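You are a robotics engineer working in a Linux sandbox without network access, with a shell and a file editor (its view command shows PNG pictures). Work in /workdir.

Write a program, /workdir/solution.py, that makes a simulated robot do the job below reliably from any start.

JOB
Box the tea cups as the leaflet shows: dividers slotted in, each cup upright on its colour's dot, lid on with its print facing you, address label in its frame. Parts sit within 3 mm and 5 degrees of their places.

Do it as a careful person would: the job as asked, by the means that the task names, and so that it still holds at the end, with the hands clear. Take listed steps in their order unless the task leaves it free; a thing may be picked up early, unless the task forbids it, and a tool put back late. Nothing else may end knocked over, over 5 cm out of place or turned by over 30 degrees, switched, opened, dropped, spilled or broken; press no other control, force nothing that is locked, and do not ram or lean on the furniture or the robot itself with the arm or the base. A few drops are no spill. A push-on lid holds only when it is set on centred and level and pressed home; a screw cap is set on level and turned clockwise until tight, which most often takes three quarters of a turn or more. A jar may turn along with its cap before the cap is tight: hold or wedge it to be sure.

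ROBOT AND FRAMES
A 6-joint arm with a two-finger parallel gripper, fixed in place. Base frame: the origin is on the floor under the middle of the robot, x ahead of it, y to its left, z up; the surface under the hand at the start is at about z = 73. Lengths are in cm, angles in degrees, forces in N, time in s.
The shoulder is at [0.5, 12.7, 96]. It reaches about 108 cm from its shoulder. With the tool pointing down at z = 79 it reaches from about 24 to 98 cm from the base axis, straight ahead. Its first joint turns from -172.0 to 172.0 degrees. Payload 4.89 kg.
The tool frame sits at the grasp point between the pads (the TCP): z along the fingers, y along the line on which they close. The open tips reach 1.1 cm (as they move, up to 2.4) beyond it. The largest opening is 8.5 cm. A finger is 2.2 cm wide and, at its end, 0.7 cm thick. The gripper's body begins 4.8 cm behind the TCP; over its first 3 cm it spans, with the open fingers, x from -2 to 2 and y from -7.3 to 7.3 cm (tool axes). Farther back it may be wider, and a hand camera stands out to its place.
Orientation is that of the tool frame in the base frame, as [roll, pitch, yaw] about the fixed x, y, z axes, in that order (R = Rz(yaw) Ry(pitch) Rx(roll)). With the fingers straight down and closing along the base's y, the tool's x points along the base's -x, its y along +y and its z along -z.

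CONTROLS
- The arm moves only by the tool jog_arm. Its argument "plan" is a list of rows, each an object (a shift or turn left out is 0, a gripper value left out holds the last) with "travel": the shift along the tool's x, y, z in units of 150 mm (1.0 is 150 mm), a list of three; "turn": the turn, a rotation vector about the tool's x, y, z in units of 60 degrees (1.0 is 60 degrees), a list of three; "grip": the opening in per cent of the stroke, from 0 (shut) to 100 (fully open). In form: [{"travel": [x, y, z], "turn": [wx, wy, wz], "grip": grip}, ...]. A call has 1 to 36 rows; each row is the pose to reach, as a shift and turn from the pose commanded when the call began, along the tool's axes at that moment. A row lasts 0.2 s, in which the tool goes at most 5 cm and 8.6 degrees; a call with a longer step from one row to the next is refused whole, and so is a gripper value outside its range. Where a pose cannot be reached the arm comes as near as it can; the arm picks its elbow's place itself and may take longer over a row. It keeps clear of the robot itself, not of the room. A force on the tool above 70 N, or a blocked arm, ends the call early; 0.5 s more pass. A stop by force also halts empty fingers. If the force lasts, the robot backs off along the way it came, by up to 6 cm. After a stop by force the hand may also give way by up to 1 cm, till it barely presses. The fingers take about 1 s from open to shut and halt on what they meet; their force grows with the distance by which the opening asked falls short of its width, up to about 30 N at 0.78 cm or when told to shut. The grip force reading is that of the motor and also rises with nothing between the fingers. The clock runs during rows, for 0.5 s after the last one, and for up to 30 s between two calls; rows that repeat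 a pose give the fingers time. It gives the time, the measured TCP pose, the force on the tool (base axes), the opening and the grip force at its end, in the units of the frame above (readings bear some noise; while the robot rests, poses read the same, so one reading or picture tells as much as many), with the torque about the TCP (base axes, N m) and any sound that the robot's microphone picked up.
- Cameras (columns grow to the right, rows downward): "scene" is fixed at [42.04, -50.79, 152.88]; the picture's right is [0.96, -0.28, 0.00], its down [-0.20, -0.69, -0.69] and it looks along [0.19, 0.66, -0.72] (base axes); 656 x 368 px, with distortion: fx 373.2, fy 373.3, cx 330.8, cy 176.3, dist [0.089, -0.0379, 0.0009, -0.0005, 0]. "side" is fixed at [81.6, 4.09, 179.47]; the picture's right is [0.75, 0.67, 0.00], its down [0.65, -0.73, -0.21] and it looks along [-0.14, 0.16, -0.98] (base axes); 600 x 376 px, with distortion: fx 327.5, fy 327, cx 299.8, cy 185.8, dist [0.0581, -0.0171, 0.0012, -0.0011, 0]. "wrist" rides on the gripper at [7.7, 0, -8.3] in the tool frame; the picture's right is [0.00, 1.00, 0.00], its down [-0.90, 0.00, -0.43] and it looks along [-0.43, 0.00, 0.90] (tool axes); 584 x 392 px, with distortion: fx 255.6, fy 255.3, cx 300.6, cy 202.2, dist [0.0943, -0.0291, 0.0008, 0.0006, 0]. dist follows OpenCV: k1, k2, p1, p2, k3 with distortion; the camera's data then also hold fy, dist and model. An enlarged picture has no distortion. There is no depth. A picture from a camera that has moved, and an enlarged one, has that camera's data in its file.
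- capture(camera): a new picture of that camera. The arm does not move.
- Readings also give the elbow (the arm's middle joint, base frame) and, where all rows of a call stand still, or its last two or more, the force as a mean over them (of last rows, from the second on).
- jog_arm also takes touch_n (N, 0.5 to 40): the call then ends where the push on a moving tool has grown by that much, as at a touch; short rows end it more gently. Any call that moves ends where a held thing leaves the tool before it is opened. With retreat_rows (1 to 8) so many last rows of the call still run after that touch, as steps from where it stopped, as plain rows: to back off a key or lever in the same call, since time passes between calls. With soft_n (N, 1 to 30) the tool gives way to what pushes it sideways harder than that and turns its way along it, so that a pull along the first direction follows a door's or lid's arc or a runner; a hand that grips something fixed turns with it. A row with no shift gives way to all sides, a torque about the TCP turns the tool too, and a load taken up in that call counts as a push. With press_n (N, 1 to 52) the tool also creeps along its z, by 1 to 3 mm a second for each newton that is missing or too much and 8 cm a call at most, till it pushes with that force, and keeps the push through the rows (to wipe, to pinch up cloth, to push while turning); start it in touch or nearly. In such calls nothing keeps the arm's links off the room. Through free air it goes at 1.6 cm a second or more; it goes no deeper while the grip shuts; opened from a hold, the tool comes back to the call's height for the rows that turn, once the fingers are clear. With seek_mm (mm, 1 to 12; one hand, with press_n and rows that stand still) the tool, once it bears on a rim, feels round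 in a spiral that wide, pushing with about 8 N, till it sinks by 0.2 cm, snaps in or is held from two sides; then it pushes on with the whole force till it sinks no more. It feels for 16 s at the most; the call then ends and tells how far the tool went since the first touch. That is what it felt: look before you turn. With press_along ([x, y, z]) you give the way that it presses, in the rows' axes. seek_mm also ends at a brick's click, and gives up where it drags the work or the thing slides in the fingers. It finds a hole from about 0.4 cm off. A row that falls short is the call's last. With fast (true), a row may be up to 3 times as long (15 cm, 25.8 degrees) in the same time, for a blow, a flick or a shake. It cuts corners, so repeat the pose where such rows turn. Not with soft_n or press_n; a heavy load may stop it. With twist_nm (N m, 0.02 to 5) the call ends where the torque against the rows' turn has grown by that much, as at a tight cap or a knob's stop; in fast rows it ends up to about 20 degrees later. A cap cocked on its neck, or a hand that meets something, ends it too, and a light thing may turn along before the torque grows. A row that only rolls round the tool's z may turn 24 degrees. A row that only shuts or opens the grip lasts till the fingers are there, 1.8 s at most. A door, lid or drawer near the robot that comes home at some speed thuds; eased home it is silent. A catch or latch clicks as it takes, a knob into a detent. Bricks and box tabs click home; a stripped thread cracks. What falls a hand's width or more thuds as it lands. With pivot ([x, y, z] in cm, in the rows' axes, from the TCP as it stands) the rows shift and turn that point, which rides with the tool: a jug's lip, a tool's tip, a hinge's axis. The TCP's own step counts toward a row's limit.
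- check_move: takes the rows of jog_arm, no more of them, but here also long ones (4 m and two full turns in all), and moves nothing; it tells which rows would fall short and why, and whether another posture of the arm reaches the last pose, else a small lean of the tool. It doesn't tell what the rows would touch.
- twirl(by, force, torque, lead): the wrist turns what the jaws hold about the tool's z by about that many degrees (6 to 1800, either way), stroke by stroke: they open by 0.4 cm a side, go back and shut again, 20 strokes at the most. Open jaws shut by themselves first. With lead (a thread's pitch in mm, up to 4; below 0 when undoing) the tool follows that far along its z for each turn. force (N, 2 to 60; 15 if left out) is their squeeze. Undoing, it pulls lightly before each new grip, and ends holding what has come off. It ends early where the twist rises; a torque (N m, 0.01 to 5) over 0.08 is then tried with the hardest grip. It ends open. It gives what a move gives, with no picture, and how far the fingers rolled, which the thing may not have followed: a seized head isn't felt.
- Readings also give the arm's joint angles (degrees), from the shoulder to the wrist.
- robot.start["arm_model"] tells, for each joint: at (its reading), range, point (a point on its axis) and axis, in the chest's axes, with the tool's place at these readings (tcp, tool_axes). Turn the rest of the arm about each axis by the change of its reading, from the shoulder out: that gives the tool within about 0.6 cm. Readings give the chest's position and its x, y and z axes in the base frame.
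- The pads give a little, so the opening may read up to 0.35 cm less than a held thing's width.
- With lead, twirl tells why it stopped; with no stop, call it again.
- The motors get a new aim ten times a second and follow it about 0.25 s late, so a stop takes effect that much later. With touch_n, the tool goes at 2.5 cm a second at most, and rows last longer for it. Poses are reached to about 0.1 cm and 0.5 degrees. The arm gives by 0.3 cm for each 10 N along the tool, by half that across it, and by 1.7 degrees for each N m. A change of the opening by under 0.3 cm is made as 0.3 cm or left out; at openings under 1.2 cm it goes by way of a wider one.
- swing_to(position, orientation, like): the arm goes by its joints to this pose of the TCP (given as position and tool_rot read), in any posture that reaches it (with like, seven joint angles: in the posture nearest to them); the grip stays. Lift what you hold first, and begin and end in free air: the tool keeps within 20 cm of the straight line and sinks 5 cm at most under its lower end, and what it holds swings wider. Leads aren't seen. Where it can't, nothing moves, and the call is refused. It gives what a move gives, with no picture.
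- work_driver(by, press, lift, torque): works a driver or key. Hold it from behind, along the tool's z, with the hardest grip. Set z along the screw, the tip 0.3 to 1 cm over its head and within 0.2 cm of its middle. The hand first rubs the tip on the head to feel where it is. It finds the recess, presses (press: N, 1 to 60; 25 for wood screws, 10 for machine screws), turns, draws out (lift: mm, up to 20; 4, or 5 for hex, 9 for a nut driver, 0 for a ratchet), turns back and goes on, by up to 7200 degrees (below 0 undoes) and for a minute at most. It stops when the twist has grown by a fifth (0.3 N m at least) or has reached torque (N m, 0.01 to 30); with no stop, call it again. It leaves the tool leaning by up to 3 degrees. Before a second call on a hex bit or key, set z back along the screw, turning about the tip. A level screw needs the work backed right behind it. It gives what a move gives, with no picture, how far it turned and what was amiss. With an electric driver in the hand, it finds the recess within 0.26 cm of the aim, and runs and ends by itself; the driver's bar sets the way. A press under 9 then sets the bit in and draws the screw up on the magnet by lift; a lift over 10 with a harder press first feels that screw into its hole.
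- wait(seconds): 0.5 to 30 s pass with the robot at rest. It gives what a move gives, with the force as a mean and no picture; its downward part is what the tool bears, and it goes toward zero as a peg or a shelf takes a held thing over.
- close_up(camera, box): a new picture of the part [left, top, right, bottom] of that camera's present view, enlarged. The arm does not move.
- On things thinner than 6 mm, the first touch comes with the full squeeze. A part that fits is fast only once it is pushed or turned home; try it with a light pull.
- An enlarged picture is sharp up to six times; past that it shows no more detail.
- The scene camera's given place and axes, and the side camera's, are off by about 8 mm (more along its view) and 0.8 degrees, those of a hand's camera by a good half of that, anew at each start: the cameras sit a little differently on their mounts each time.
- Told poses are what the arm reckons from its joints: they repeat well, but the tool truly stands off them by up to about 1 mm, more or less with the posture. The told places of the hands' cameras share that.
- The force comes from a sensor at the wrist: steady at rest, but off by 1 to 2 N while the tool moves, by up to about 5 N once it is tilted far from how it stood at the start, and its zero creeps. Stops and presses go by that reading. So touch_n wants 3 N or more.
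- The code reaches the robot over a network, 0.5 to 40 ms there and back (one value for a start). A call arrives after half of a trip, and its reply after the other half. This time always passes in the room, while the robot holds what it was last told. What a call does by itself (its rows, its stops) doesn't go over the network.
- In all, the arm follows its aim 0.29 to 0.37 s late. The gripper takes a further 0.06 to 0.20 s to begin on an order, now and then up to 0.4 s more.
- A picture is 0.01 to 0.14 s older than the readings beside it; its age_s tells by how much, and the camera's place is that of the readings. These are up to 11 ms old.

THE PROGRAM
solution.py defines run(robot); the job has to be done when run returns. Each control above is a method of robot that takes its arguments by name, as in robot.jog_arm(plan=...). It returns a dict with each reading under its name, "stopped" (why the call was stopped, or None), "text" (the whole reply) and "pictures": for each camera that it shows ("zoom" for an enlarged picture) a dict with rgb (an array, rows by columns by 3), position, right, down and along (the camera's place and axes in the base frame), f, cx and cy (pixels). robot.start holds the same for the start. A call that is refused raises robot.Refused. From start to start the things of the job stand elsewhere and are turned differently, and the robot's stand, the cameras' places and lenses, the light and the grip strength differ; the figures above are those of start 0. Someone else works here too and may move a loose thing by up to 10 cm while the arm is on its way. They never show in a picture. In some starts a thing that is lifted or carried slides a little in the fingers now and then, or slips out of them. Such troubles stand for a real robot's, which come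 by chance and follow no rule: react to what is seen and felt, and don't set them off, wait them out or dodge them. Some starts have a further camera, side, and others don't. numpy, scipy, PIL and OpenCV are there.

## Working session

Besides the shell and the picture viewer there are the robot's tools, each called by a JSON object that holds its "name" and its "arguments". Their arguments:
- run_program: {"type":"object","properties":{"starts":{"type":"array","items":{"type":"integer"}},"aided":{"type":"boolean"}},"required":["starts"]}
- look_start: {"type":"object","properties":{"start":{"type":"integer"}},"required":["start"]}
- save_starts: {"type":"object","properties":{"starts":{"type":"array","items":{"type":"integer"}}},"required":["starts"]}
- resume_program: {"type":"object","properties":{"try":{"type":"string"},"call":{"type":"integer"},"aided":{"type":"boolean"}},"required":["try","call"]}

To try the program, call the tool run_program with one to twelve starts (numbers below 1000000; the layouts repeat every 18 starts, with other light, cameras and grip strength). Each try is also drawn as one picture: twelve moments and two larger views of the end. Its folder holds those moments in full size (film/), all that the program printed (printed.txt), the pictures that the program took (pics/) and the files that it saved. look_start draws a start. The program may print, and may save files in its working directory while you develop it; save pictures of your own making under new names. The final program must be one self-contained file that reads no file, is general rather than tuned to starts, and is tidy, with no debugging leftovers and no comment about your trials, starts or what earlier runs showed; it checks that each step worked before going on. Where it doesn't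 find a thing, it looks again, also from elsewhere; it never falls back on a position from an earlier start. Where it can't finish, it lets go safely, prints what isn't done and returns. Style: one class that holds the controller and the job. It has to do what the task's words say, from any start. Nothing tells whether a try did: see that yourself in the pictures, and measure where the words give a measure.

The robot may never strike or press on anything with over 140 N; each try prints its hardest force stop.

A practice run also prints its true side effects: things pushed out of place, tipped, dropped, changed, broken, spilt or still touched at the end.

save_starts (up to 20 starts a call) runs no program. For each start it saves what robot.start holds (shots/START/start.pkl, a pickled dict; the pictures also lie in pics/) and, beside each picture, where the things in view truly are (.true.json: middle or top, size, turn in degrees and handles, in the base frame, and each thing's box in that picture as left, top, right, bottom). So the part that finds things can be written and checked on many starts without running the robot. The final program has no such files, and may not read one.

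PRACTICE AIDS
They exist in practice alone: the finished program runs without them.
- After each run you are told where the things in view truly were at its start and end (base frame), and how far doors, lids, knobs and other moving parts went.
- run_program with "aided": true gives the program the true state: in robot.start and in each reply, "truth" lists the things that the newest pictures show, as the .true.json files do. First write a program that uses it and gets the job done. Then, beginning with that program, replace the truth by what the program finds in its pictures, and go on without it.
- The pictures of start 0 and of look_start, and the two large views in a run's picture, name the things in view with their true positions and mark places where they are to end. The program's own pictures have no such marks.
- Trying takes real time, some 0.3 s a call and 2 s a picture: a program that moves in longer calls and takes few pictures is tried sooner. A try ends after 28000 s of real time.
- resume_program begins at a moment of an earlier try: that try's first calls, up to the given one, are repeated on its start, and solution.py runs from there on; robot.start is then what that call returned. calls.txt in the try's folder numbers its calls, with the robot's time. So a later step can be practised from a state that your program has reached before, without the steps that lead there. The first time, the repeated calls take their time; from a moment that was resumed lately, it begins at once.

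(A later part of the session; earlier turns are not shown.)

{"name": "run_program", "arguments": {"starts": [254,255,256,257,258,259,260,261,262,263,264,265]}}

```text
start 254: the program ran to its end; ended at 769 s after 344 calls; force stops 0; side effects: none; picture: runs/098_start254/film.png
truly, at the start (base frame, cm): long divider middle [55.0, -22.0, 75.5], turned -90.0 degrees; short divider middle [67.5, -52.0, 75.5], turned -90.0 degrees; short divider middle [72.0, -52.0, 75.5], turned -90.0 degrees; short divider middle [76.5, -52.0, 75.5], turned -90.0 degrees; short divider middle [81.0, -52.0, 75.5], turned -90.0 degrees; blue tea cup middle [50.1, -8.4, 76.1], turned -44.0 degrees; green tea cup middle [50.2, -18.2, 76.1], turned -105.0 degrees; yellow tea cup middle [53.7, 6.2, 76.1], turned 135.0 degrees; red tea cup middle [62.6, -23.2, 76.1], turned -176.0 degrees; white tea cup middle [77.3, 0.5, 76.1], turned -9.0 degrees; yellow tea cup middle [80.1, -9.7, 76.1], turned -166.0 degrees; red tea cup middle [66.3, 6.7, 76.1], turned 167.0 degrees; white tea cup middle [90.2, 1.2, 76.1], turned -26.0 degrees; blue tea cup middle [73.0, -6.6, 76.1], turned -89.0 degrees; green tea cup middle [61.2, -30.7, 76.1], turned -73.0 degrees; gift box lid middle [57.1, -56.4, 77.8], turned -97.0 degrees
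truly, at the end (base frame, cm): long divider middle [72.5, -28.0, 76.2], turned -90.0 degrees; short divider middle [72.6, -35.4, 76.2], turned 0.0 degrees; short divider middle [72.5, -30.5, 76.2], turned 0.0 degrees; short divider middle [72.5, -25.5, 76.2], turned 0.0 degrees; short divider middle [72.5, -20.6, 76.2], turned 0.0 degrees; blue tea cup middle [75.0, -32.8, 77.3], turned -44.0 degrees; green tea cup middle [74.9, -37.8, 77.3], turned -105.0 degrees; yellow tea cup middle [74.9, -18.1, 77.3], turned 135.0 degrees; red tea cup middle [70.1, -32.9, 77.3], turned -151.0 degrees; white tea cup middle [74.9, -28.0, 77.3], turned -9.0 degrees; yellow tea cup middle [70.1, -27.9, 77.3], turned -161.0 degrees; red tea cup middle [74.9, -23.0, 77.3], turned 168.0 degrees; white tea cup middle [69.9, -37.7, 77.3], turned -26.0 degrees; blue tea cup middle [70.1, -18.2, 77.3], turned -89.0 degrees; green tea cup middle [70.1, -23.1, 77.3], turned -73.0 degrees; gift box lid middle [72.5, -28.0, 79.0], turned -90.0 degrees
Done: the cups are boxed, the lid is on and the label is in its frame.

start 255: the program ran to its end; ended at 812 s after 357 calls; force stops 0; side effects: none; picture: runs/098_start255/film.png
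truly, at the start (base frame, cm): long divider middle [60.0, 18.0, 75.5], turned -90.0 degrees; short divider middle [72.5, -12.0, 75.5], turned -90.0 degrees; short divider middle [77.0, -12.0, 75.5], turned -90.0 degrees; short divider middle [81.5, -12.0, 75.5], turned -90.0 degrees; short divider middle [86.0, -12.0, 75.5], turned -90.0 degrees; blue tea cup middle [94.0, 44.1, 76.1], turned -80.0 degrees; green tea cup middle [65.4, 25.8, 76.1], turned 25.0 degrees; yellow tea cup middle [77.5, 48.1, 76.1], turned -178.0 degrees; red tea cup middle [68.2, 40.3, 76.1], turned 116.0 degrees; white tea cup middle [76.5, 31.2, 76.1], turned 130.0 degrees; yellow tea cup middle [67.7, 32.8, 76.1], turned -14.0 degrees; red tea cup middle [55.0, 32.8, 76.1], turned -106.0 degrees; white tea cup middle [60.7, 47.3, 76.1], turned -159.0 degrees; blue tea cup middle [66.9, 18.1, 76.1], turned 75.0 degrees; green tea cup middle [57.6, 39.5, 76.1], turned -15.0 degrees; gift box lid middle [61.7, -16.3, 77.8], turned -90.0 degrees
truly, at the end (base frame, cm): long divider middle [77.5, 12.0, 76.2], turned -90.0 degrees; short divider middle [77.5, 14.4, 76.2], turned 0.0 degrees; short divider middle [77.5, 19.4, 76.2], turned 0.0 degrees; short divider middle [77.5, 4.6, 76.2], turned 0.0 degrees; short divider middle [77.4, 9.5, 76.2], turned 0.0 degrees; blue tea cup middle [75.0, 21.8, 77.3], turned -80.0 degrees; green tea cup middle [80.0, 2.1, 77.3], turned 26.0 degrees; yellow tea cup middle [75.0, 11.9, 77.3], turned -179.0 degrees; red tea cup middle [75.0, 7.1, 77.3], turned 116.0 degrees; white tea cup middle [75.0, 2.2, 77.3], turned 131.0 degrees; yellow tea cup middle [79.9, 21.8, 77.3], turned -14.0 degrees; red tea cup middle [79.9, 16.8, 77.3], turned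 -106.0 degrees; white tea cup middle [79.9, 12.0, 77.3], turned -159.0 degrees; blue tea cup middle [79.8, 7.1, 77.3], turned 60.0 degrees; green tea cup middle [75.1, 16.9, 77.3], turned -14.0 degrees; gift box lid middle [77.5, 12.1, 79.0], turned -90.0 degrees
Done: the cups are boxed, the lid is on and the label is in its frame.

start 256: the program ran to its end; ended at 928 s after 416 calls; force stops 0; side effects: none; picture: runs/098_start256/film.png
truly, at the start (base frame, cm): long divider middle [65.0, 23.0, 75.5], turned -90.0 degrees; short divider middle [77.5, -7.0, 75.5], turned -90.0 degrees; short divider middle [82.0, -7.0, 75.5], turned -90.0 degrees; short divider middle [86.5, -7.0, 75.5], turned -90.0 degrees; short divider middle [91.0, -7.0, 75.5], turned -90.0 degrees; blue tea cup middle [56.6, 40.1, 76.1], turned -115.0 degrees; green tea cup middle [56.5, 31.5, 76.1], turned -55.0 degrees; yellow tea cup middle [66.0, 53.4, 76.1], turned -13.0 degrees; red tea cup middle [58.9, 20.1, 76.1], turned -171.0 degrees; white tea cup middle [84.4, 49.0, 76.1], turned 82.0 degrees; yellow tea cup middle [96.8, 39.9, 76.1], turned 89.0 degrees; red tea cup middle [70.6, 44.5, 76.1], turned 44.0 degrees; white tea cup middle [71.3, 25.1, 76.1], turned -164.0 degrees; blue tea cup middle [77.7, 37.6, 76.1], turned 83.0 degrees; green tea cup middle [63.9, 47.3, 76.1], turned -87.0 degrees; gift box lid middle [65.8, -12.0, 77.8], turned 104.0 degrees
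truly, at the end (base frame, cm): long divider middle [82.5, 17.0, 76.2], turned -90.0 degrees; short divider middle [82.5, 24.4, 76.2], turned 0.0 degrees; short divider middle [82.6, 14.6, 76.2], turned 0.0 degrees; short divider middle [82.6, 19.4, 76.2], turned 0.0 degrees; short divider middle [82.5, 9.7, 76.2], turned 0.0 degrees; blue tea cup middle [85.0, 12.2, 77.3], turned -115.0 degrees; green tea cup middle [85.0, 7.2, 77.3], turned -55.0 degrees; yellow tea cup middle [85.0, 26.8, 77.3], turned -14.0 degrees; red tea cup middle [85.0, 22.0, 77.3], turned -171.0 degrees; white tea cup middle [80.2, 7.3, 77.3], turned 82.0 degrees; yellow tea cup middle [80.1, 17.0, 77.3], turned 89.0 degrees; red tea cup middle [80.1, 12.1, 77.3], turned 44.0 degrees; white tea cup middle [85.0, 17.0, 77.3], turned -164.0 degrees; blue tea cup middle [80.1, 26.9, 77.3], turned 83.0 degrees; green tea cup middle [80.1, 21.9, 77.3], turned -87.0 degrees; gift box lid middle [82.5, 17.1, 79.0], turned -90.0 degrees
Done: the cups are boxed, the lid is on and the label is in its frame.

start 257: the program ran to its end; ended at 860 s after 416 calls; force stops 0; side effects: none; picture: runs/098_start257/film.png
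truly, at the start (base frame, cm): long divider middle [50.0, 33.0, 75.5], turned -90.0 degrees; short divider middle [62.5, 3.0, 75.5], turned -90.0 degrees; short divider middle [67.0, 3.0, 75.5], turned -90.0 degrees; short divider middle [71.5, 3.0, 75.5], turned -90.0 degrees; short divider middle [76.0, 3.0, 75.5], turned -90.0 degrees; blue tea cup middle [44.8, 23.6, 76.1], turned 101.0 degrees; green tea cup middle [44.7, 45.2, 76.1], turned -65.0 degrees; yellow tea cup middle [41.8, 32.2, 76.1], turned 103.0 degrees; red tea cup middle [62.5, 55.1, 76.1], turned -151.0 degrees; white tea cup middle [71.0, 46.5, 76.1], turned 59.0 degrees; yellow tea cup middle [55.9, 24.5, 76.1], turned -129.0 degrees; red tea cup middle [59.5, 64.0, 76.1], turned -18.0 degrees; white tea cup middle [56.6, 39.0, 76.1], turned -47.0 degrees; blue tea cup middle [90.7, 52.5, 76.1], turned -51.0 degrees; green tea cup middle [54.8, 49.3, 76.1], turned -18.0 degrees; gift box lid middle [48.9, 0.7, 77.8], turned -91.0 degrees
truly, at the end (base frame, cm): long divider middle [67.4, 27.0, 76.2], turned -90.0 degrees; short divider middle [67.5, 24.5, 76.2], turned 180.0 degrees; short divider middle [67.4, 19.6, 76.2], turned -180.0 degrees; short divider middle [67.4, 34.3, 76.2], turned -180.0 degrees; short divider middle [67.5, 29.4, 76.2], turned 180.0 degrees; blue tea cup middle [69.9, 22.2, 77.3], turned 101.0 degrees; green tea cup middle [69.9, 17.3, 77.3], turned -65.0 degrees; yellow tea cup middle [69.9, 36.9, 77.3], turned 103.0 degrees; red tea cup middle [70.0, 31.9, 77.3], turned -151.0 degrees; white tea cup middle [65.1, 17.2, 77.3], turned 59.0 degrees; yellow tea cup middle [65.0, 27.0, 77.3], turned -129.0 degrees; red tea cup middle [64.9, 22.2, 77.3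], turned -11.0 degrees; white tea cup middle [69.9, 27.0, 77.3], turned -52.0 degrees; blue tea cup middle [65.0, 36.8, 77.3], turned -54.0 degrees; green tea cup middle [65.1, 31.9, 77.3], turned -17.0 degrees; gift box lid middle [67.4, 27.0, 79.0], turned -90.0 degrees
!! take_cup #285 the jaws missed a blue cup
!! not home cup_is_home #289
Done: the cups are boxed, the lid is on and the label is in its frame.

start 258: the program ran to its end; ended at 1059 s after 506 calls; force stops 0; side effects: none; picture: runs/098_start258/film.png
truly, at the start (base frame, cm): long divider middle [50.0, 18.0, 75.5], turned -90.0 degrees; short divider middle [62.5, -12.0, 75.5], turned -90.0 degrees; short divider middle [67.0, -12.0, 75.5], turned -90.0 degrees; short divider middle [71.5, -12.0, 75.5], turned -90.0 degrees; short divider middle [76.0, -12.0, 75.5], turned -90.0 degrees; blue tea cup middle [88.8, 37.0, 76.1], turned 34.0 degrees; green tea cup middle [79.5, 34.0, 76.1], turned 60.0 degrees; yellow tea cup middle [57.2, 29.2, 76.1], turned -167.0 degrees; red tea cup middle [67.9, 31.5, 76.1], turned 149.0 degrees; white tea cup middle [53.4, 37.4, 76.1], turned 140.0 degrees; yellow tea cup middle [81.3, 42.6, 76.1], turned 86.0 degrees; red tea cup middle [56.8, 10.6, 76.1], turned 171.0 degrees; white tea cup middle [70.9, 39.9, 76.1], turned 54.0 degrees; blue tea cup middle [63.0, 40.2, 76.1], turned 91.0 degrees; green tea cup middle [74.5, 48.2, 76.1], turned -154.0 degrees; gift box lid middle [52.2, -14.2, 77.8], turned -85.0 degrees
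truly, at the end (base frame, cm): long divider middle [67.5, 12.0, 76.2], turned -90.0 degrees; short divider middle [67.5, 4.6, 76.2], turned 0.0 degrees; short divider middle [67.5, 9.6, 76.2], turned 0.0 degrees; short divider middle [67.5, 19.3, 76.2], turned 0.0 degrees; short divider middle [67.4, 14.5, 76.2], turned 0.0 degrees; blue tea cup middle [65.0, 21.8, 77.3], turned -132.0 degrees; green tea cup middle [70.0, 2.2, 77.3], turned 60.0 degrees; yellow tea cup middle [69.9, 21.8, 77.3], turned -167.0 degrees; red tea cup middle [65.2, 7.1, 77.3], turned 147.0 degrees; white tea cup middle [70.0, 12.0, 77.3], turned 140.0 degrees; yellow tea cup middle [65.0, 12.0, 77.3], turned 91.0 degrees; red tea cup middle [69.9, 16.9, 77.3], turned 170.0 degrees; white tea cup middle [65.1, 2.2, 77.3], turned 54.0 degrees; blue tea cup middle [70.0, 7.0, 77.3], turned 98.0 degrees; green tea cup middle [65.0, 16.9, 77.3], turned -154.0 degrees; gift box lid middle [67.6, 12.0, 79.0], turned -90.0 degrees
!! put_cup #180 a red cup slipped out of the fingers
!! not home cup_is_home #184
!! put_cup #262 a yellow cup slipped out of the fingers
!! not home cup_is_home #266
!! put_cup #305 a blue cup slipped out of the fingers
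!! not home cup_is_home #309
Done: the cups are boxed, the lid is on and the label is in its frame.

start 259: the program ran to its end; ended at 957 s after 431 calls; force stops 0; side effects: none; picture: runs/098_start259/film.png
truly, at the start (base frame, cm): long divider middle [55.0, 28.0, 75.5], turned -90.0 degrees; short divider middle [67.5, -2.0, 75.5], turned -90.0 degrees; short divider middle [72.0, -2.0, 75.5], turned -90.0 degrees; short divider middle [76.5, -2.0, 75.5], turned -90.0 degrees; short divider middle [81.0, -2.0, 75.5], turned -90.0 degrees; blue tea cup middle [82.2, 56.8, 76.1], turned 22.0 degrees; green tea cup middle [60.6, 35.5, 76.1], turned 102.0 degrees; yellow tea cup middle [61.7, 43.3, 76.1], turned 162.0 degrees; red tea cup middle [55.0, 55.6, 76.1], turned 135.0 degrees; white tea cup middle [69.4, 42.0, 76.1], turned -147.0 degrees; yellow tea cup middle [76.9, 42.0, 76.1], turned 113.0 degrees; red tea cup middle [63.7, 52.0, 76.1], turned -65.0 degrees; white tea cup middle [72.9, 50.2, 76.1], turned 74.0 degrees; blue tea cup middle [73.7, 57.9, 76.1], turned -132.0 degrees; green tea cup middle [60.8, 24.9, 76.1], turned 120.0 degrees; gift box lid middle [56.9, -4.0, 77.8], turned 87.0 degrees
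truly, at the end (base frame, cm): long divider middle [72.5, 22.0, 76.2], turned -90.0 degrees; short divider middle [72.5, 14.7, 76.2], turned 0.0 degrees; short divider middle [72.5, 19.5, 76.2], turned 0.0 degrees; short divider middle [72.5, 24.5, 76.2], turned 0.0 degrees; short divider middle [72.5, 29.4, 76.2], turned 0.0 degrees; blue tea cup middle [70.1, 31.9, 77.3], turned 23.0 degrees; green tea cup middle [70.0, 27.1, 77.3], turned 102.0 degrees; yellow tea cup middle [74.9, 31.9, 77.3], turned 162.0 degrees; red tea cup middle [75.0, 27.0, 77.3], turned 135.0 degrees; white tea cup middle [75.0, 22.1, 77.3], turned -147.0 degrees; yellow tea cup middle [70.0, 22.1, 77.3], turned 113.0 degrees; red tea cup middle [70.0, 17.0, 77.3], turned -83.0 degrees; white tea cup middle [70.0, 12.3, 77.3], turned 74.0 degrees; blue tea cup middle [75.0, 17.2, 77.3], turned -132.0 degrees; green tea cup middle [75.0, 12.3, 77.3], turned 120.0 degrees; gift box lid middle [72.6, 22.1, 79.0], turned -90.0 degrees
!! slot_divider #91 a divider slipped out of the fingers
!! not home divider_is_home #94
!! put_cup #236 a red cup slipped out of the fingers
!! not home cup_is_home #240
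Done: the cups are boxed, the lid is on and the label is in its frame.

start 260: the program ran to its end; ended at 832 s after 369 calls; force stops 0; side effects: none; picture: runs/098_start260/film.png
truly, at the start (base frame, cm): long divider middle [70.0, 13.0, 75.5], turned -90.0 degrees; short divider middle [82.5, -17.0, 75.5], turned -90.0 degrees; short divider middle [87.0, -17.0, 75.5], turned -90.0 degrees; short divider middle [91.5, -17.0, 75.5], turned -90.0 degrees; short divider middle [96.0, -17.0, 75.5], turned -90.0 degrees; blue tea cup middle [85.4, 33.8, 76.1], turned 24.0 degrees; green tea cup middle [65.7, 5.8, 76.1], turned -103.0 degrees; yellow tea cup middle [65.6, 14.8, 76.1], turned 118.0 degrees; red tea cup middle [79.1, 25.9, 76.1], turned 165.0 degrees; white tea cup middle [86.4, 25.3, 76.1], turned -60.0 degrees; yellow tea cup middle [93.6, 41.5, 76.1], turned -62.0 degrees; red tea cup middle [62.7, 26.4, 76.1], turned 30.0 degrees; white tea cup middle [69.6, 43.2, 76.1], turned 160.0 degrees; blue tea cup middle [77.2, 11.3, 76.1], turned 107.0 degrees; green tea cup middle [77.8, 36.5, 76.1], turned 42.0 degrees; gift box lid middle [69.5, -15.5, 77.8], turned 98.0 degrees
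truly, at the end (base frame, cm): long divider middle [87.5, 7.1, 76.2], turned -90.0 degrees; short divider middle [87.6, 9.5, 76.2], turned 0.0 degrees; short divider middle [87.5, 4.6, 76.2], turned 0.0 degrees; short divider middle [87.6, -0.3, 76.2], turned 0.0 degrees; short divider middle [87.4, 14.4, 76.2], turned 0.0 degrees; blue tea cup middle [85.0, 16.9, 77.3], turned 23.0 degrees; green tea cup middle [90.0, -2.7, 77.3], turned -103.0 degrees; yellow tea cup middle [90.0, 16.8, 77.3], turned 118.0 degrees; red tea cup middle [85.0, 2.1, 77.3], turned 166.0 degrees; white tea cup middle [85.1, -2.8, 77.3], turned -55.0 degrees; yellow tea cup middle [85.1, 7.0, 77.3], turned -62.0 degrees; red tea cup middle [89.9, 11.9, 77.3], turned 29.0 degrees; white tea cup middle [89.9, 7.1, 77.3], turned 161.0 degrees; blue tea cup middle [90.0, 2.2, 77.3], turned 88.0 degrees; green tea cup middle [85.0, 12.0, 77.3], turned 42.0 degrees; gift box lid middle [87.6, 7.1, 79.0], turned -90.0 degrees
!! take_cup #255 a blue cup is not where it was seen
!! not home cup_is_home #259
Done: the cups are boxed, the lid is on and the label is in its frame.

start 261: the program ran to its end; ended at 811 s after 349 calls; force stops 0; side effects: none; picture: runs/098_start261/film.png
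truly, at the start (base frame, cm): long divider middle [55.0, 23.0, 75.5], turned -90.0 degrees; short divider middle [67.5, -7.0, 75.5], turned -90.0 degrees; short divider middle [72.0, -7.0, 75.5], turned -90.0 degrees; short divider middle [76.5, -7.0, 75.5], turned -90.0 degrees; short divider middle [81.0, -7.0, 75.5], turned -90.0 degrees; blue tea cup middle [60.3, 38.1, 76.1], turned -29.0 degrees; green tea cup middle [70.0, 45.4, 76.1], turned -101.0 degrees; yellow tea cup middle [50.2, 51.5, 76.1], turned -130.0 degrees; red tea cup middle [48.7, 42.9, 76.1], turned 105.0 degrees; white tea cup middle [78.1, 48.7, 76.1], turned 99.0 degrees; yellow tea cup middle [78.5, 39.0, 76.1], turned 132.0 degrees; red tea cup middle [64.3, 55.8, 76.1], turned 40.0 degrees; white tea cup middle [94.4, 47.0, 76.1], turned 145.0 degrees; blue tea cup middle [61.7, 28.9, 76.1], turned -38.0 degrees; green tea cup middle [62.8, 47.0, 76.1], turned 101.0 degrees; gift box lid middle [56.1, -6.4, 77.8], turned -94.0 degrees
truly, at the end (base frame, cm): long divider middle [72.5, 17.1, 76.2], turned -90.0 degrees; short divider middle [72.6, 14.6, 76.2], turned 0.0 degrees; short divider middle [72.5, 9.7, 76.2], turned 0.0 degrees; short divider middle [72.6, 24.4, 76.2], turned 0.0 degrees; short divider middle [72.6, 19.5, 76.2], turned 0.0 degrees; blue tea cup middle [70.1, 26.8, 77.3], turned -29.0 degrees; green tea cup middle [70.1, 22.0, 77.3], turned -101.0 degrees; yellow tea cup middle [75.0, 26.9, 77.3], turned -130.0 degrees; red tea cup middle [75.0, 22.0, 77.3], turned 105.0 degrees; white tea cup middle [75.0, 17.1, 77.3], turned 99.0 degrees; yellow tea cup middle [70.2, 17.1, 77.3], turned 133.0 degrees; red tea cup middle [70.1, 12.3, 77.3], turned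 40.0 degrees; white tea cup middle [70.0, 7.3, 77.3], turned 145.0 degrees; blue tea cup middle [75.0, 12.2, 77.3], turned -48.0 degrees; green tea cup middle [75.0, 7.3, 77.3], turned 100.0 degrees; gift box lid middle [72.5, 17.1, 79.0], turned -90.0 degrees
Done: the cups are boxed, the lid is on and the label is in its frame.

start 262: the program ran to its end; ended at 951 s after 418 calls; force stops 0; side effects: none; picture: runs/098_start262/film.png
truly, at the start (base frame, cm): long divider middle [65.0, 23.0, 75.5], turned -90.0 degrees; short divider middle [77.5, -7.0, 75.5], turned -90.0 degrees; short divider middle [82.0, -7.0, 75.5], turned -90.0 degrees; short divider middle [86.5, -7.0, 75.5], turned -90.0 degrees; short divider middle [91.0, -7.0, 75.5], turned -90.0 degrees; blue tea cup middle [75.0, 36.6, 76.1], turned 3.0 degrees; green tea cup middle [78.9, 51.7, 76.1], turned -76.0 degrees; yellow tea cup middle [89.8, 54.7, 76.1], turned -44.0 degrees; red tea cup middle [71.8, 43.2, 76.1], turned 30.0 degrees; white tea cup middle [93.4, 35.5, 76.1], turned -35.0 degrees; yellow tea cup middle [94.9, 28.7, 76.1], turned -84.0 degrees; red tea cup middle [70.1, 22.6, 76.1], turned 65.0 degrees; white tea cup middle [68.6, 52.4, 76.1], turned 38.0 degrees; blue tea cup middle [98.5, 48.9, 76.1], turned 117.0 degrees; green tea cup middle [59.4, 32.4, 76.1], turned 119.0 degrees; gift box lid middle [65.2, -8.3, 77.8], turned -93.0 degrees
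truly, at the end (base frame, cm): long divider middle [82.6, 17.0, 76.2], turned -90.0 degrees; short divider middle [82.6, 24.3, 76.2], turned 0.0 degrees; short divider middle [82.5, 19.4, 76.2], turned 0.0 degrees; short divider middle [82.5, 9.6, 76.2], turned 0.0 degrees; short divider middle [82.5, 14.6, 76.2], turned 0.0 degrees; blue tea cup middle [85.0, 12.1, 77.3], turned -18.0 degrees; green tea cup middle [80.1, 21.9, 77.3], turned -77.0 degrees; yellow tea cup middle [80.1, 17.0, 77.3], turned -45.0 degrees; red tea cup middle [80.1, 12.1, 77.3], turned 29.0 degrees; white tea cup middle [80.1, 7.3, 77.3], turned -35.0 degrees; yellow tea cup middle [84.9, 26.8, 77.3], turned -84.0 degrees; red tea cup middle [85.0, 22.0, 77.3], turned 65.0 degrees; white tea cup middle [84.9, 17.0, 77.3], turned 38.0 degrees; blue tea cup middle [80.0, 26.8, 77.3], turned 116.0 degrees; green tea cup middle [84.9, 7.3, 77.3], turned 119.0 degrees; gift box lid middle [82.6, 17.1, 79.0], turned -90.0 degrees
!! slot_divider #119 a divider slipped out of the fingers
!! not home divider_is_home #122
!! take_label #377 a move ended early: stopped in row 5: the held thing left the tool; the commanded pose is now the measured one
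Done: the cups are boxed, the lid is on and the label is in its frame.

start 263: the program ran to its end; ended at 776 s after 371 calls; force stops 0; side effects: none; picture: runs/098_start263/film.png
truly, at the start (base frame, cm): long divider middle [60.0, 23.0, 75.5], turned -90.0 degrees; short divider middle [72.5, -7.0, 75.5], turned -90.0 degrees; short divider middle [77.0, -7.0, 75.5], turned -90.0 degrees; short divider middle [81.5, -7.0, 75.5], turned -90.0 degrees; short divider middle [86.0, -7.0, 75.5], turned -90.0 degrees; blue tea cup middle [64.9, 7.8, 76.1], turned -27.0 degrees; green tea cup middle [83.6, 46.3, 76.1], turned 2.0 degrees; yellow tea cup middle [67.8, 35.2, 76.1], turned 77.0 degrees; red tea cup middle [55.5, 47.1, 76.1], turned 136.0 degrees; white tea cup middle [76.1, 45.2, 76.1], turned -57.0 degrees; yellow tea cup middle [66.3, 16.4, 76.1], turned -81.0 degrees; red tea cup middle [53.8, 35.2, 76.1], turned 107.0 degrees; white tea cup middle [78.0, 37.4, 76.1], turned -6.0 degrees; blue tea cup middle [97.4, 41.1, 76.1], turned -98.0 degrees; green tea cup middle [65.1, 24.2, 76.1], turned 112.0 degrees; gift box lid middle [60.7, -10.8, 77.8], turned -94.0 degrees
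truly, at the end (base frame, cm): long divider middle [77.6, 17.0, 76.2], turned -90.0 degrees; short divider middle [77.5, 19.4, 76.2], turned 0.0 degrees; short divider middle [77.6, 24.3, 76.2], turned 0.0 degrees; short divider middle [77.5, 9.6, 76.2], turned 0.0 degrees; short divider middle [77.6, 14.6, 76.2], turned 0.0 degrees; blue tea cup middle [80.0, 12.0, 77.3], turned -37.0 degrees; green tea cup middle [75.0, 21.9, 77.3], turned 3.0 degrees; yellow tea cup middle [75.1, 17.0, 77.3], turned 77.0 degrees; red tea cup middle [75.2, 12.1, 77.3], turned 135.0 degrees; white tea cup middle [75.1, 7.2, 77.3], turned -57.0 degrees; yellow tea cup middle [79.9, 26.9, 77.3], turned -81.0 degrees; red tea cup middle [80.0, 22.0, 77.3], turned 107.0 degrees; white tea cup middle [80.0, 17.0, 77.3], turned -6.0 degrees; blue tea cup middle [75.0, 26.8, 77.3], turned -98.0 degrees; green tea cup middle [80.0, 7.2, 77.3], turned 111.0 degrees; gift box lid middle [77.6, 17.0, 79.0], turned -90.0 degrees
Done: the cups are boxed, the lid is on and the label is in its frame.

start 264: the program ran to its end; ended at 875 s after 389 calls; force stops 0; side effects: none; picture: runs/098_start264/film.png
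truly, at the start (base frame, cm): long divider middle [70.0, 28.0, 75.5], turned -90.0 degrees; short divider middle [82.5, -2.0, 75.5], turned -90.0 degrees; short divider middle [87.0, -2.0, 75.5], turned -90.0 degrees; short divider middle [91.5, -2.0, 75.5], turned -90.0 degrees; short divider middle [96.0, -2.0, 75.5], turned -90.0 degrees; blue tea cup middle [76.9, 20.2, 76.1], turned -165.0 degrees; green tea cup middle [76.3, 51.7, 76.1], turned 70.0 degrees; yellow tea cup middle [63.0, 55.9, 76.1], turned 158.0 degrees; red tea cup middle [62.8, 43.3, 76.1], turned -25.0 degrees; white tea cup middle [65.5, 33.1, 76.1], turned 45.0 degrees; yellow tea cup middle [89.7, 42.5, 76.1], turned 167.0 degrees; red tea cup middle [70.5, 58.5, 76.1], turned 92.0 degrees; white tea cup middle [78.1, 59.5, 76.1], turned 177.0 degrees; blue tea cup middle [90.6, 57.2, 76.1], turned 50.0 degrees; green tea cup middle [69.8, 52.3, 76.1], turned 7.0 degrees; gift box lid middle [72.1, 0.2, 77.8], turned -94.0 degrees
truly, at the end (base frame, cm): long divider middle [87.5, 22.1, 76.2], turned -90.0 degrees; short divider middle [87.5, 24.5, 76.2], turned 0.0 degrees; short divider middle [87.5, 14.8, 76.2], turned 0.0 degrees; short divider middle [87.5, 19.6, 76.2], turned 0.0 degrees; short divider middle [87.5, 29.4, 76.2], turned 0.0 degrees; blue tea cup middle [89.9, 17.1, 77.3], turned -150.0 degrees; green tea cup middle [85.0, 27.0, 77.3], turned 69.0 degrees; yellow tea cup middle [90.0, 31.8, 77.3], turned 155.0 degrees; red tea cup middle [90.0, 27.0, 77.3], turned -25.0 degrees; white tea cup middle [90.0, 22.1, 77.3], turned 45.0 degrees; yellow tea cup middle [85.1, 22.1, 77.3], turned 167.0 degrees; red tea cup middle [85.0, 17.2, 77.3], turned 93.0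 degrees; white tea cup middle [85.1, 12.2, 77.3], turned 177.0 degrees; blue tea cup middle [85.1, 31.9, 77.3], turned 50.0 degrees; green tea cup middle [90.0, 12.3, 77.3], turned 10.0 degrees; gift box lid middle [87.6, 22.1, 79.0], turned -90.0 degrees
Done: the cups are boxed, the lid is on and the label is in its frame.

start 265: the program ran to its end; ended at 935 s after 417 calls; force stops 0; side effects: none; picture: runs/098_start265/film.png
truly, at the start (base frame, cm): long divider middle [60.0, 33.0, 75.5], turned -90.0 degrees; short divider middle [72.5, 3.0, 75.5], turned -90.0 degrees; short divider middle [77.0, 3.0, 75.5], turned -90.0 degrees; short divider middle [81.5, 3.0, 75.5], turned -90.0 degrees; short divider middle [86.0, 3.0, 75.5], turned -90.0 degrees; blue tea cup middle [53.0, 35.6, 76.1], turned 82.0 degrees; green tea cup middle [62.9, 53.8, 76.1], turned 4.0 degrees; yellow tea cup middle [63.3, 65.1, 76.1], turned -143.0 degrees; red tea cup middle [66.7, 23.3, 76.1], turned -90.0 degrees; white tea cup middle [90.3, 57.6, 76.1], turned 87.0 degrees; yellow tea cup middle [66.4, 34.2, 76.1], turned 175.0 degrees; red tea cup middle [72.8, 54.0, 76.1], turned 115.0 degrees; white tea cup middle [64.5, 45.8, 76.1], turned 158.0 degrees; blue tea cup middle [83.5, 51.4, 76.1], turned -178.0 degrees; green tea cup middle [55.6, 50.4, 76.1], turned 129.0 degrees; gift box lid middle [62.0, 0.9, 77.8], turned -82.0 degrees
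truly, at the end (base frame, cm): long divider middle [77.5, 27.0, 76.2], turned -90.0 degrees; short divider middle [77.5, 29.5, 76.2], turned 180.0 degrees; short divider middle [77.5, 34.3, 76.2], turned 180.0 degrees; short divider middle [77.5, 19.6, 76.2], turned -180.0 degrees; short divider middle [77.5, 24.5, 76.2], turned 180.0 degrees; blue tea cup middle [79.9, 22.1, 77.3], turned 82.0 degrees; green tea cup middle [75.0, 31.9, 77.3], turned 4.0 degrees; yellow tea cup middle [74.9, 27.0, 77.3], turned -143.0 degrees; red tea cup middle [79.9, 31.9, 77.3], turned -99.0 degrees; white tea cup middle [75.0, 17.2, 77.3], turned 144.0 degrees; yellow tea cup middle [80.0, 36.8, 77.3], turned -178.0 degrees; red tea cup middle [75.0, 22.1, 77.3], turned 115.0 degrees; white tea cup middle [80.0, 27.0, 77.3], turned 159.0 degrees; blue tea cup middle [75.1, 36.8, 77.3], turned 179.0 degrees; green tea cup middle [79.9, 17.2, 77.3], turned 130.0 degrees; gift box lid middle [77.5, 27.0, 79.0], turned -90.0 degrees
!! take_cup #214 a yellow cup is not where it was seen
!! not home cup_is_home #218
Done: the cups are boxed, the lid is on and the label is in its frame.
```

```bash
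cd /workdir && cp -r src dev/src_098 && python3 dev/ends.py 098 && cat dev/ends.py
```

```text
import sys,glob
from PIL import Image,ImageDraw
ims=[]
for d in sorted(glob.glob('/workdir/runs/%s*'%sys.argv[1])):
    im=Image.open(d+'/film.png').convert('RGB'); w,h=im.size
    t=im.crop((660,590,1260,h)).resize((400,273),Image.LANCZOS); ImageDraw.Draw(t).text((4,4),d.split('/')[-1],fill=(0,255,255)); ims.append(t)
m=Image.new('RGB',(1600,273*((len(ims)+3)//4)))
for i,t in enumerate(ims): m.paste(t,(400*(i%4),273*(i//4)))
m.save('/workdir/v/ends_%s.png'%sys.argv[1])
```

```bash
cd /workdir && cat src/20_ctrl.py
```

```text
class Trouble(Exception):
    """A step did not work."""


class CupBoxer:
    """The arm's controller and the packing job."""

    def __init__(self, robot):
        self.robot = robot
        self.reading = robot.start
        self.aim, self.aim_axes = self.pose()
        self.mount = np.zeros(6)
        self.balance = np.ones(3)
        self.table = TABLE_ABOUT
        self.box = self.box_axes = self.box_yaw = self.dot_colours = None
        self.lid = self.leaflet = self.ground = self.load = None
        self.cups, self.dividers, self.racks, self.labels = [], [], [], []
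        self.measure_arm(robot.start)

    # ---------------------------------------------------------------- the arm

    def measure_arm(self, start):
        """Link lengths from the arm's model."""
        model = start["arm_model"]
        points, axes = np.array(model["point"]), np.array(model["axis"])
        side = axes[1]

        def in_plane(vector):
            return np.linalg.norm(vector - side * (vector @ side))

        wrist = points[5] + axes[5] * ((points[6] - points[5]) @ axes[5])
        self.arm = SimpleNamespace(
            shoulder=np.array(start["chest position"]) + points[0],
            length=in_plane(points[3] - points[1]) + in_plane(points[4] - points[3]),
            offset=(wrist - points[0]) @ side,
            link=np.linalg.norm(wrist - points[5]),
            tool=np.linalg.norm(np.array(model["tcp"]) - wrist))

    def posture(self, place, axes):
        """How the arm stands for a pose: the reach left over, the last joint's angle and the wrist's joints."""
        arm = self.arm
        wrist = place - axes[:, 2] * arm.tool
        out = wrist - arm.shoulder
        side = turn(Z, heading(out) - np.degrees(np.arcsin(min(1.0, arm.offset / flat(out))))) @ Y
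        link = np.cross(axes[:, 2], side)
        link /= np.linalg.norm(link)
        bend = wrist - link * arm.link
        forearm = bend - side * arm.offset
        roll = np.degrees(np.arctan2(axes[:, 1] @ link, -axes[:, 0] @ link))
        return SimpleNamespace(spare=arm.length - np.linalg.norm(forearm - arm.shoulder), roll=roll,
                               joints=np.array([wrist, bend, (bend + forearm) / 2, forearm]))

    def reaches(self, place, axes, spare=0.3):
        posture = self.posture(place, axes)
        return posture.spare > spare and abs(posture.roll) < ROLL_LIMIT

    def within_reach(self, place, axes, spare=1.0):
        """The place, drawn toward the robot as far as the arm needs."""
        place = np.array(place, float)
        inward = at_height(self.arm.shoulder - place, 0)
        inward /= np.linalg.norm(inward)
        for _ in range(200):
            if self.posture(place, axes).spare > spare:
                break
            place += inward * 0.25
        return place

    def pose(self):
        return (np.array(self.reading["position"], float),
                Rotation.from_euler("xyz", self.reading["tool_rot"], degrees=True).as_matrix())

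    def row(self, place, axes):
        """A pose as a row of a move."""
        return {"travel": (self.aim_axes.T @ (place - self.aim) / 15).tolist(),
                "turn": (turn_vector(self.aim_axes.T @ axes) / 60).tolist()}

    def meets_itself(self, place, axes):
        return "robot's body" in self.robot.check_move(plan=[self.row(place, axes)])["text"]

    def follow(self, poses, opening=None, free=True, **options):
        """Run through the poses, one to a row. Returns why the arm stopped early, or None."""
        while poses:
            rows = list(takewhile(lambda row: np.linalg.norm(row["turn"]) < 140 / 60, starmap(self.row, poses[:36])))
            if opening is not None:
                rows[0]["grip"] = float(np.clip(100 * opening / STROKE, 0, 100))
            self.reading = self.robot.jog_arm(plan=rows, **options)
            self.aim, self.aim_axes = poses[len(rows) - 1]
            poses = poses[len(rows):]
            place, axes = self.pose()
            twist = turn_vector(axes @ self.aim_axes.T)
            miss = max(np.linalg.norm(place - self.aim) / 0.25, np.linalg.norm(twist) / 0.7)
            stop = self.reading["stopped"] or (free and miss > 3 and "the arm fell short")
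            if stop or free:
                # The rows count from the robot's own aim, so the aim kept here is eased toward the readings.
                trust = 1.0 if stop or miss > 1 else 0.2
                self.aim = self.aim + trust * (place - self.aim)
                self.aim_axes = turn(twist, trust) @ self.aim_axes
            self.check_load()
            if stop:
                return stop
        return None

    def holds(self, width):
        return width - min(0.45, width / 2) < self.reading["opening"] < width + 0.3 and self.reading["finger_force"] > 5

    def check_load(self):
        """Raise a trouble if the thing that should be in the jaws is gone."""
        if self.load and not self.holds(self.load.width):
            load, self.load = self.load, None
            self.set_jaws(0)
            if not self.holds(load.width):
                raise Trouble(f"{load.name} slipped out of the fingers")
            self.load = load

    def line(self, start, start_axes, place, axes, step):
        """Poses along a straight line; the tool rolls the way round that its last joint allows."""
        swing = turn_vector(rotation_onto(start_axes[:, 2], axes[:, 2]))
        roll = turn_vector((turn(swing, 1) @ start_axes).T @ axes)[2]
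        joint_roll = self.posture(place, axes).roll - self.posture(start, start_axes).roll
        roll = joint_roll + wrap(roll - joint_roll)
        count = int(np.ceil(max(np.linalg.norm(place - start) / step,
                                np.hypot(roll, np.linalg.norm(swing)) / min(8.0, 3 * step + 2), 1)))
        return [(start + (place - start) * t, turn(swing, t) @ start_axes @ turn(Z, roll * t))
                for t in np.arange(1, count + 1) / count]

    def move(self, place, axes=None, opening=None, step=CARRY_STEP):
        """Go straight through free air."""
        poses = self.line(self.aim, self.aim_axes, place, self.aim_axes if axes is None else axes, step)
        self.go(poses, opening)

    def go(self, poses, opening=None):
        stop = self.follow(poses + poses[-1:], opening)
        if stop:
            raise Trouble(f"a move ended early: {stop}")

    def home_in(self, place, axes):
        """Go to a pose nearby and take out what the arm is left off by."""
        for _ in range(3):
            self.move(place, axes, step=0.5)
            at, turned = self.pose()
            if np.linalg.norm(at - place) < 0.05 and np.linalg.norm(turn_vector(turned.T @ axes)) < 0.16:
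                break
            self.aim, self.aim_axes = at, turned

    def travel(self, place, axes, height, opening=None):
        """Rise to this height over the table, cross over in front of the leaflet and come down to the pose."""
        start = at_height(self.aim, max(self.table + height, self.aim[2]))
        end = at_height(place, max(self.table + height, place[2]))
        corners = [(start, self.aim_axes), (end, axes), (place, axes)]
        if self.leaflet and (flat(end - start) > 6 or np.linalg.norm(turn_vector(axes.T @ self.aim_axes)) > 10):
            corners[1:1] = [(self.before_leaflet(*corner), corner[1]) for corner in corners[:2]]
        poses = [(self.aim, self.aim_axes)]
        for corner in corners:
            if np.linalg.norm(corner[0] - poses[-1][0]) > 0.01 or not np.allclose(corner[1], poses[-1][1]):
                poses += self.line(*poses[-1], *corner, CARRY_STEP if self.load else FREE_STEP)
        self.go([(self.within_reach(p, a, 0.1), a) for p, a in poses[1:] or poses], opening)

    def before_leaflet(self, place, axes):
        """The place, drawn toward the robot till the hand can turn there without meeting the leaflet's plane."""
        points = np.array([place - Z * 7, place, place - axes[:, 2] * 8.5, *self.posture(place, axes).joints])
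        gaps = self.over_leaflet(points) - [2.5, 6, 11, 8, 8, 8, 8]
        return place + X * min(0.0, gaps.min()) / np.sin(np.radians(LEAFLET_LEAN))

    def over_leaflet(self, points):
        return (points - self.leaflet.place) @ turn(Z, self.leaflet.yaw) @ turn(Y, -LEAFLET_LEAN) @ Z

    def lower(self, place, force=4, step=0.4):
        """Go to the place until the tool touches. Returns how far above it the tool ends."""
        self.follow(self.line(self.aim, self.aim_axes, place, self.aim_axes, step), touch_n=force, free=False)
        return self.pose()[0][2] - place[2]

    def set_jaws(self, opening):
        self.follow([(self.aim, self.aim_axes)] * 3, opening, free=False)

    def grip(self, place, width, name, askew=0.0):
        """Come down to the place and close the jaws on a thing of this width.

        A thing that may sit askew, and so much wider, is raised a little so that the pads can square it up.
        """
        if self.lower(place, force=5, step=0.5) > 0.3:
            raise Trouble(f"the fingers met something above {name}")
        opening = self.reading["opening"]
        self.set_jaws(0)
        if askew and width - 0.45 < self.reading["opening"] < width + askew:
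            self.aim = self.pose()[0]
            self.move(self.aim + Z, step=0.2)
        if not self.holds(width):
            self.lower(place)
            self.set_jaws(opening)
            raise Trouble(f"the jaws missed {name}")
        self.load = SimpleNamespace(name=name, width=width, place=place, axes=self.aim_axes)

    def release(self, play=1.3):
        """Open the jaws by the play and rise clear of what they held."""
        self.load = None
        self.set_jaws(self.reading["opening"] + play)
        self.move(self.within_reach(self.aim + Z * 4.5, self.aim_axes, 0.1), step=1.5)

    def slide_in(self, place, axes, enough, step=0.3, after_miss=None):
        """Lower the held part from just over its place till it is within enough of it, nudging it past rims."""
        for x, y, twist in NUDGES:
            goal = place + self.box_axes @ [x, y, 0]
            self.home_in(at_height(goal, self.aim[2]), turn(Z, twist) @ axes)
            left = self.lower(goal - Z * 0.15, step=step) - 0.15
            if left < enough:
                return
            self.move(self.aim + Z * 0.8, step=0.4)
            if after_miss:
                after_miss(left)
        raise Trouble(f"{self.load.name} does not go into its place")

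    def feel_in(self, place):
        """Lower the held part to its place; where it meets a rim, let the arm feel round for the way in."""
        for _ in range(4):
            if self.lower(place - Z * 0.3, step=0.3) < 1.3:
                return
            self.follow([(self.aim, self.aim_axes)] * 3, free=False, press_n=10, seek_mm=4)
            self.aim, self.aim_axes = self.pose()
        raise Trouble(f"{self.load.name} does not go into its place")

    def push_down(self, top, force):
        """Push with the shut fingertips on a surface that belongs at top. Returns how far above that it ends."""
        place = top + Z * tip_reach(0)
        self.travel(place + Z * 3.2, facing(self.box_yaw + 45), place[2] + 3.2 - self.table, 0)
        return self.lower(place - Z * 0.8, force, 0.3) - 0.8

    def stand_clear(self):
        """Put a held thing back where it was taken, let go and rise."""
        with suppress(Trouble):
            if self.load:
                self.travel(self.load.place + Z * 4, self.load.axes, self.aim[2] - self.table + 7)
                self.slide_in(self.load.place, self.load.axes, 1.0)
        with suppress(Trouble):
            if self.load:
                self.lower(at_height(self.aim, self.load.place[2]))
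                self.release()
            self.move(self.within_reach(at_height(self.aim, max(self.aim[2], self.table + 16)), self.aim_axes, 0.1))

    # ---------------------------------------------------------------- the cameras

    def look(self):
        picture = self.robot.capture(camera="wrist")["pictures"]["wrist"]
        view = make_view(picture, self.mount, self.reading["opening"])
        view.rgb /= self.balance
        return view

    def viewpoint(self, target, distance, yaw=0.0, pitch=0.0, above=0.0):
        """The pose from which the wrist camera has the target at this distance, so many degrees above its middle."""
        axes = facing(yaw, pitch)
        sight = axes @ turn(Y, above - CAMERA_TILT) @ Z
        return target - sight * distance - axes @ CAMERA_AT, axes

    def look_at(self, target, distance, yaw=0.0, pitch=0.0, above=0.0):
        """Look from that viewpoint, or from the nearest one that is in reach and clear, with the jaws open."""
        for pitch in np.arange(pitch, -46, -5):
            place, axes = self.viewpoint(target, distance, yaw, pitch, above)
            if flat(self.within_reach(place, axes) - place) < 0.1 * distance:
                break
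        place = self.within_reach(place, axes)
        while self.leaflet and self.room(place, axes, STROKE) < 1.5:
            place = self.within_reach(place + Z - X / 2, axes)
        self.travel(place, axes, 18, STROKE)
        return self.look()

    # ---------------------------------------------------------------- the box

    def in_box(self, point):
        return self.box + np.asarray(point, float) @ self.box_axes.T

    def box_guesses(self):
        """Places where a picture shows something like the dots, the clearest first; then from further viewpoints."""
        views = [make_view(picture) for picture in self.robot.start["pictures"].values()]
        for y in (None, 10, -25, 40, -50):
            if y is not None:
                self.travel(np.array([60, y, self.table + 45]), facing(), 35, STROKE)
                views = [self.look()]
            guesses = [find_dot_grid(view, [72, 0], (40, 70)) for view in views]
            for score, centre, yaw in sorted(guesses, key=lambda guess: -guess[0]):
                if score > 5.5:
                    yield centre, yaw

    def find_box(self):
        for centre, yaw in self.box_guesses():
            place, axes = self.viewpoint(centre, 38, 0, 12)
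            self.travel(self.within_reach(place, axes), axes, 30, STROKE)
            score, centre, yaw = find_dot_grid(self.look(), centre, 25)
            if score > 6 and self.calibrate(centre, yaw):
                return
        raise Trouble("the box was not found")

    def calibrate(self, centre, yaw):
        """Fit the box's pose and the wrist camera's mounting to the dots, seen from several sides."""
        views = [self.look_at(centre, distance, side, pitch, 4) for side, pitch, distance in (
            (45, 15, 28), (90, 22, 33), (90, -8, 31), (0, 12, 25), (-45, 15, 28), (-90, 22, 33), (-90, -8, 31))]
        views += [self.look_at(centre + Y * y, 30, 0, 16, 4) for y in (-15, 15)]
        guesses = [find_dot_grid(view, centre, 16) for view in views]
        dots = [middle + CELLS @ turn(Z, turned).T for _, middle, turned in guesses]
        state = np.concatenate([np.zeros(6), centre, [0, 0, yaw]])

        def layout(state):
            for view in views:
                remount(view, state[:6])
            return state[6:9] + CELLS @ turn(state[9:], 1).T

        for reach in (0.6, 0.3):
            seen = [(view, cell, find_dot(view, dot, reach)) for view, guess in zip(views, dots)
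                    for cell, dot in enumerate(guess)]
            seen = [(view, cell, project(view, dot)) for view, cell, dot in seen if dot is not None]
            if len(seen) < 25:
                return False

            def misfit(state):
                model = layout(state)
                return np.concatenate([project(view, model[cell]) - pixel for view, cell, pixel in seen]
                                      + [0.2 * state[:6], 0.3 * state[9:11]])

            fit = least_squares(misfit, state, loss="cauchy" if reach < 0.5 else "soft_l1", f_scale=0.4)
            state = fit.x
            dots = [layout(state)] * len(views)
        if len({cell for _, cell, _ in seen}) < len(CELLS) or np.median(np.abs(fit.fun)) > 0.5:
            return False
        self.mount, self.box, self.box_yaw, self.box_axes = state[:6], state[6:9], state[11], turn(Z, state[11])
        self.table = self.box[2] - FLOOR
        pixels = np.concatenate([view.rgb[::4, ::4].reshape(-1, 3) for view in views]) + 1
        self.balance = self.balance * np.median(pixels / pixels.mean(1, keepdims=True), axis=0)
        self.dot_colours = [self.dot_colour([view for view, c, _ in seen if c == cell], dots[0][cell])
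                            for cell in range(len(CELLS))]
        return True

    @staticmethod
    def dot_colour(views, dot):
        """The dot's colour, taken against the floor round it."""
        points = dot + circle(16)[None] * np.array([0.5, 0.9, 1.8])[:, None, None]
        colours = [sample(view, points) for view in views]
        return colour_name(np.array([200 * rgb[:2] / np.median(rgb[2] + 1, axis=0) for rgb in colours]))
```

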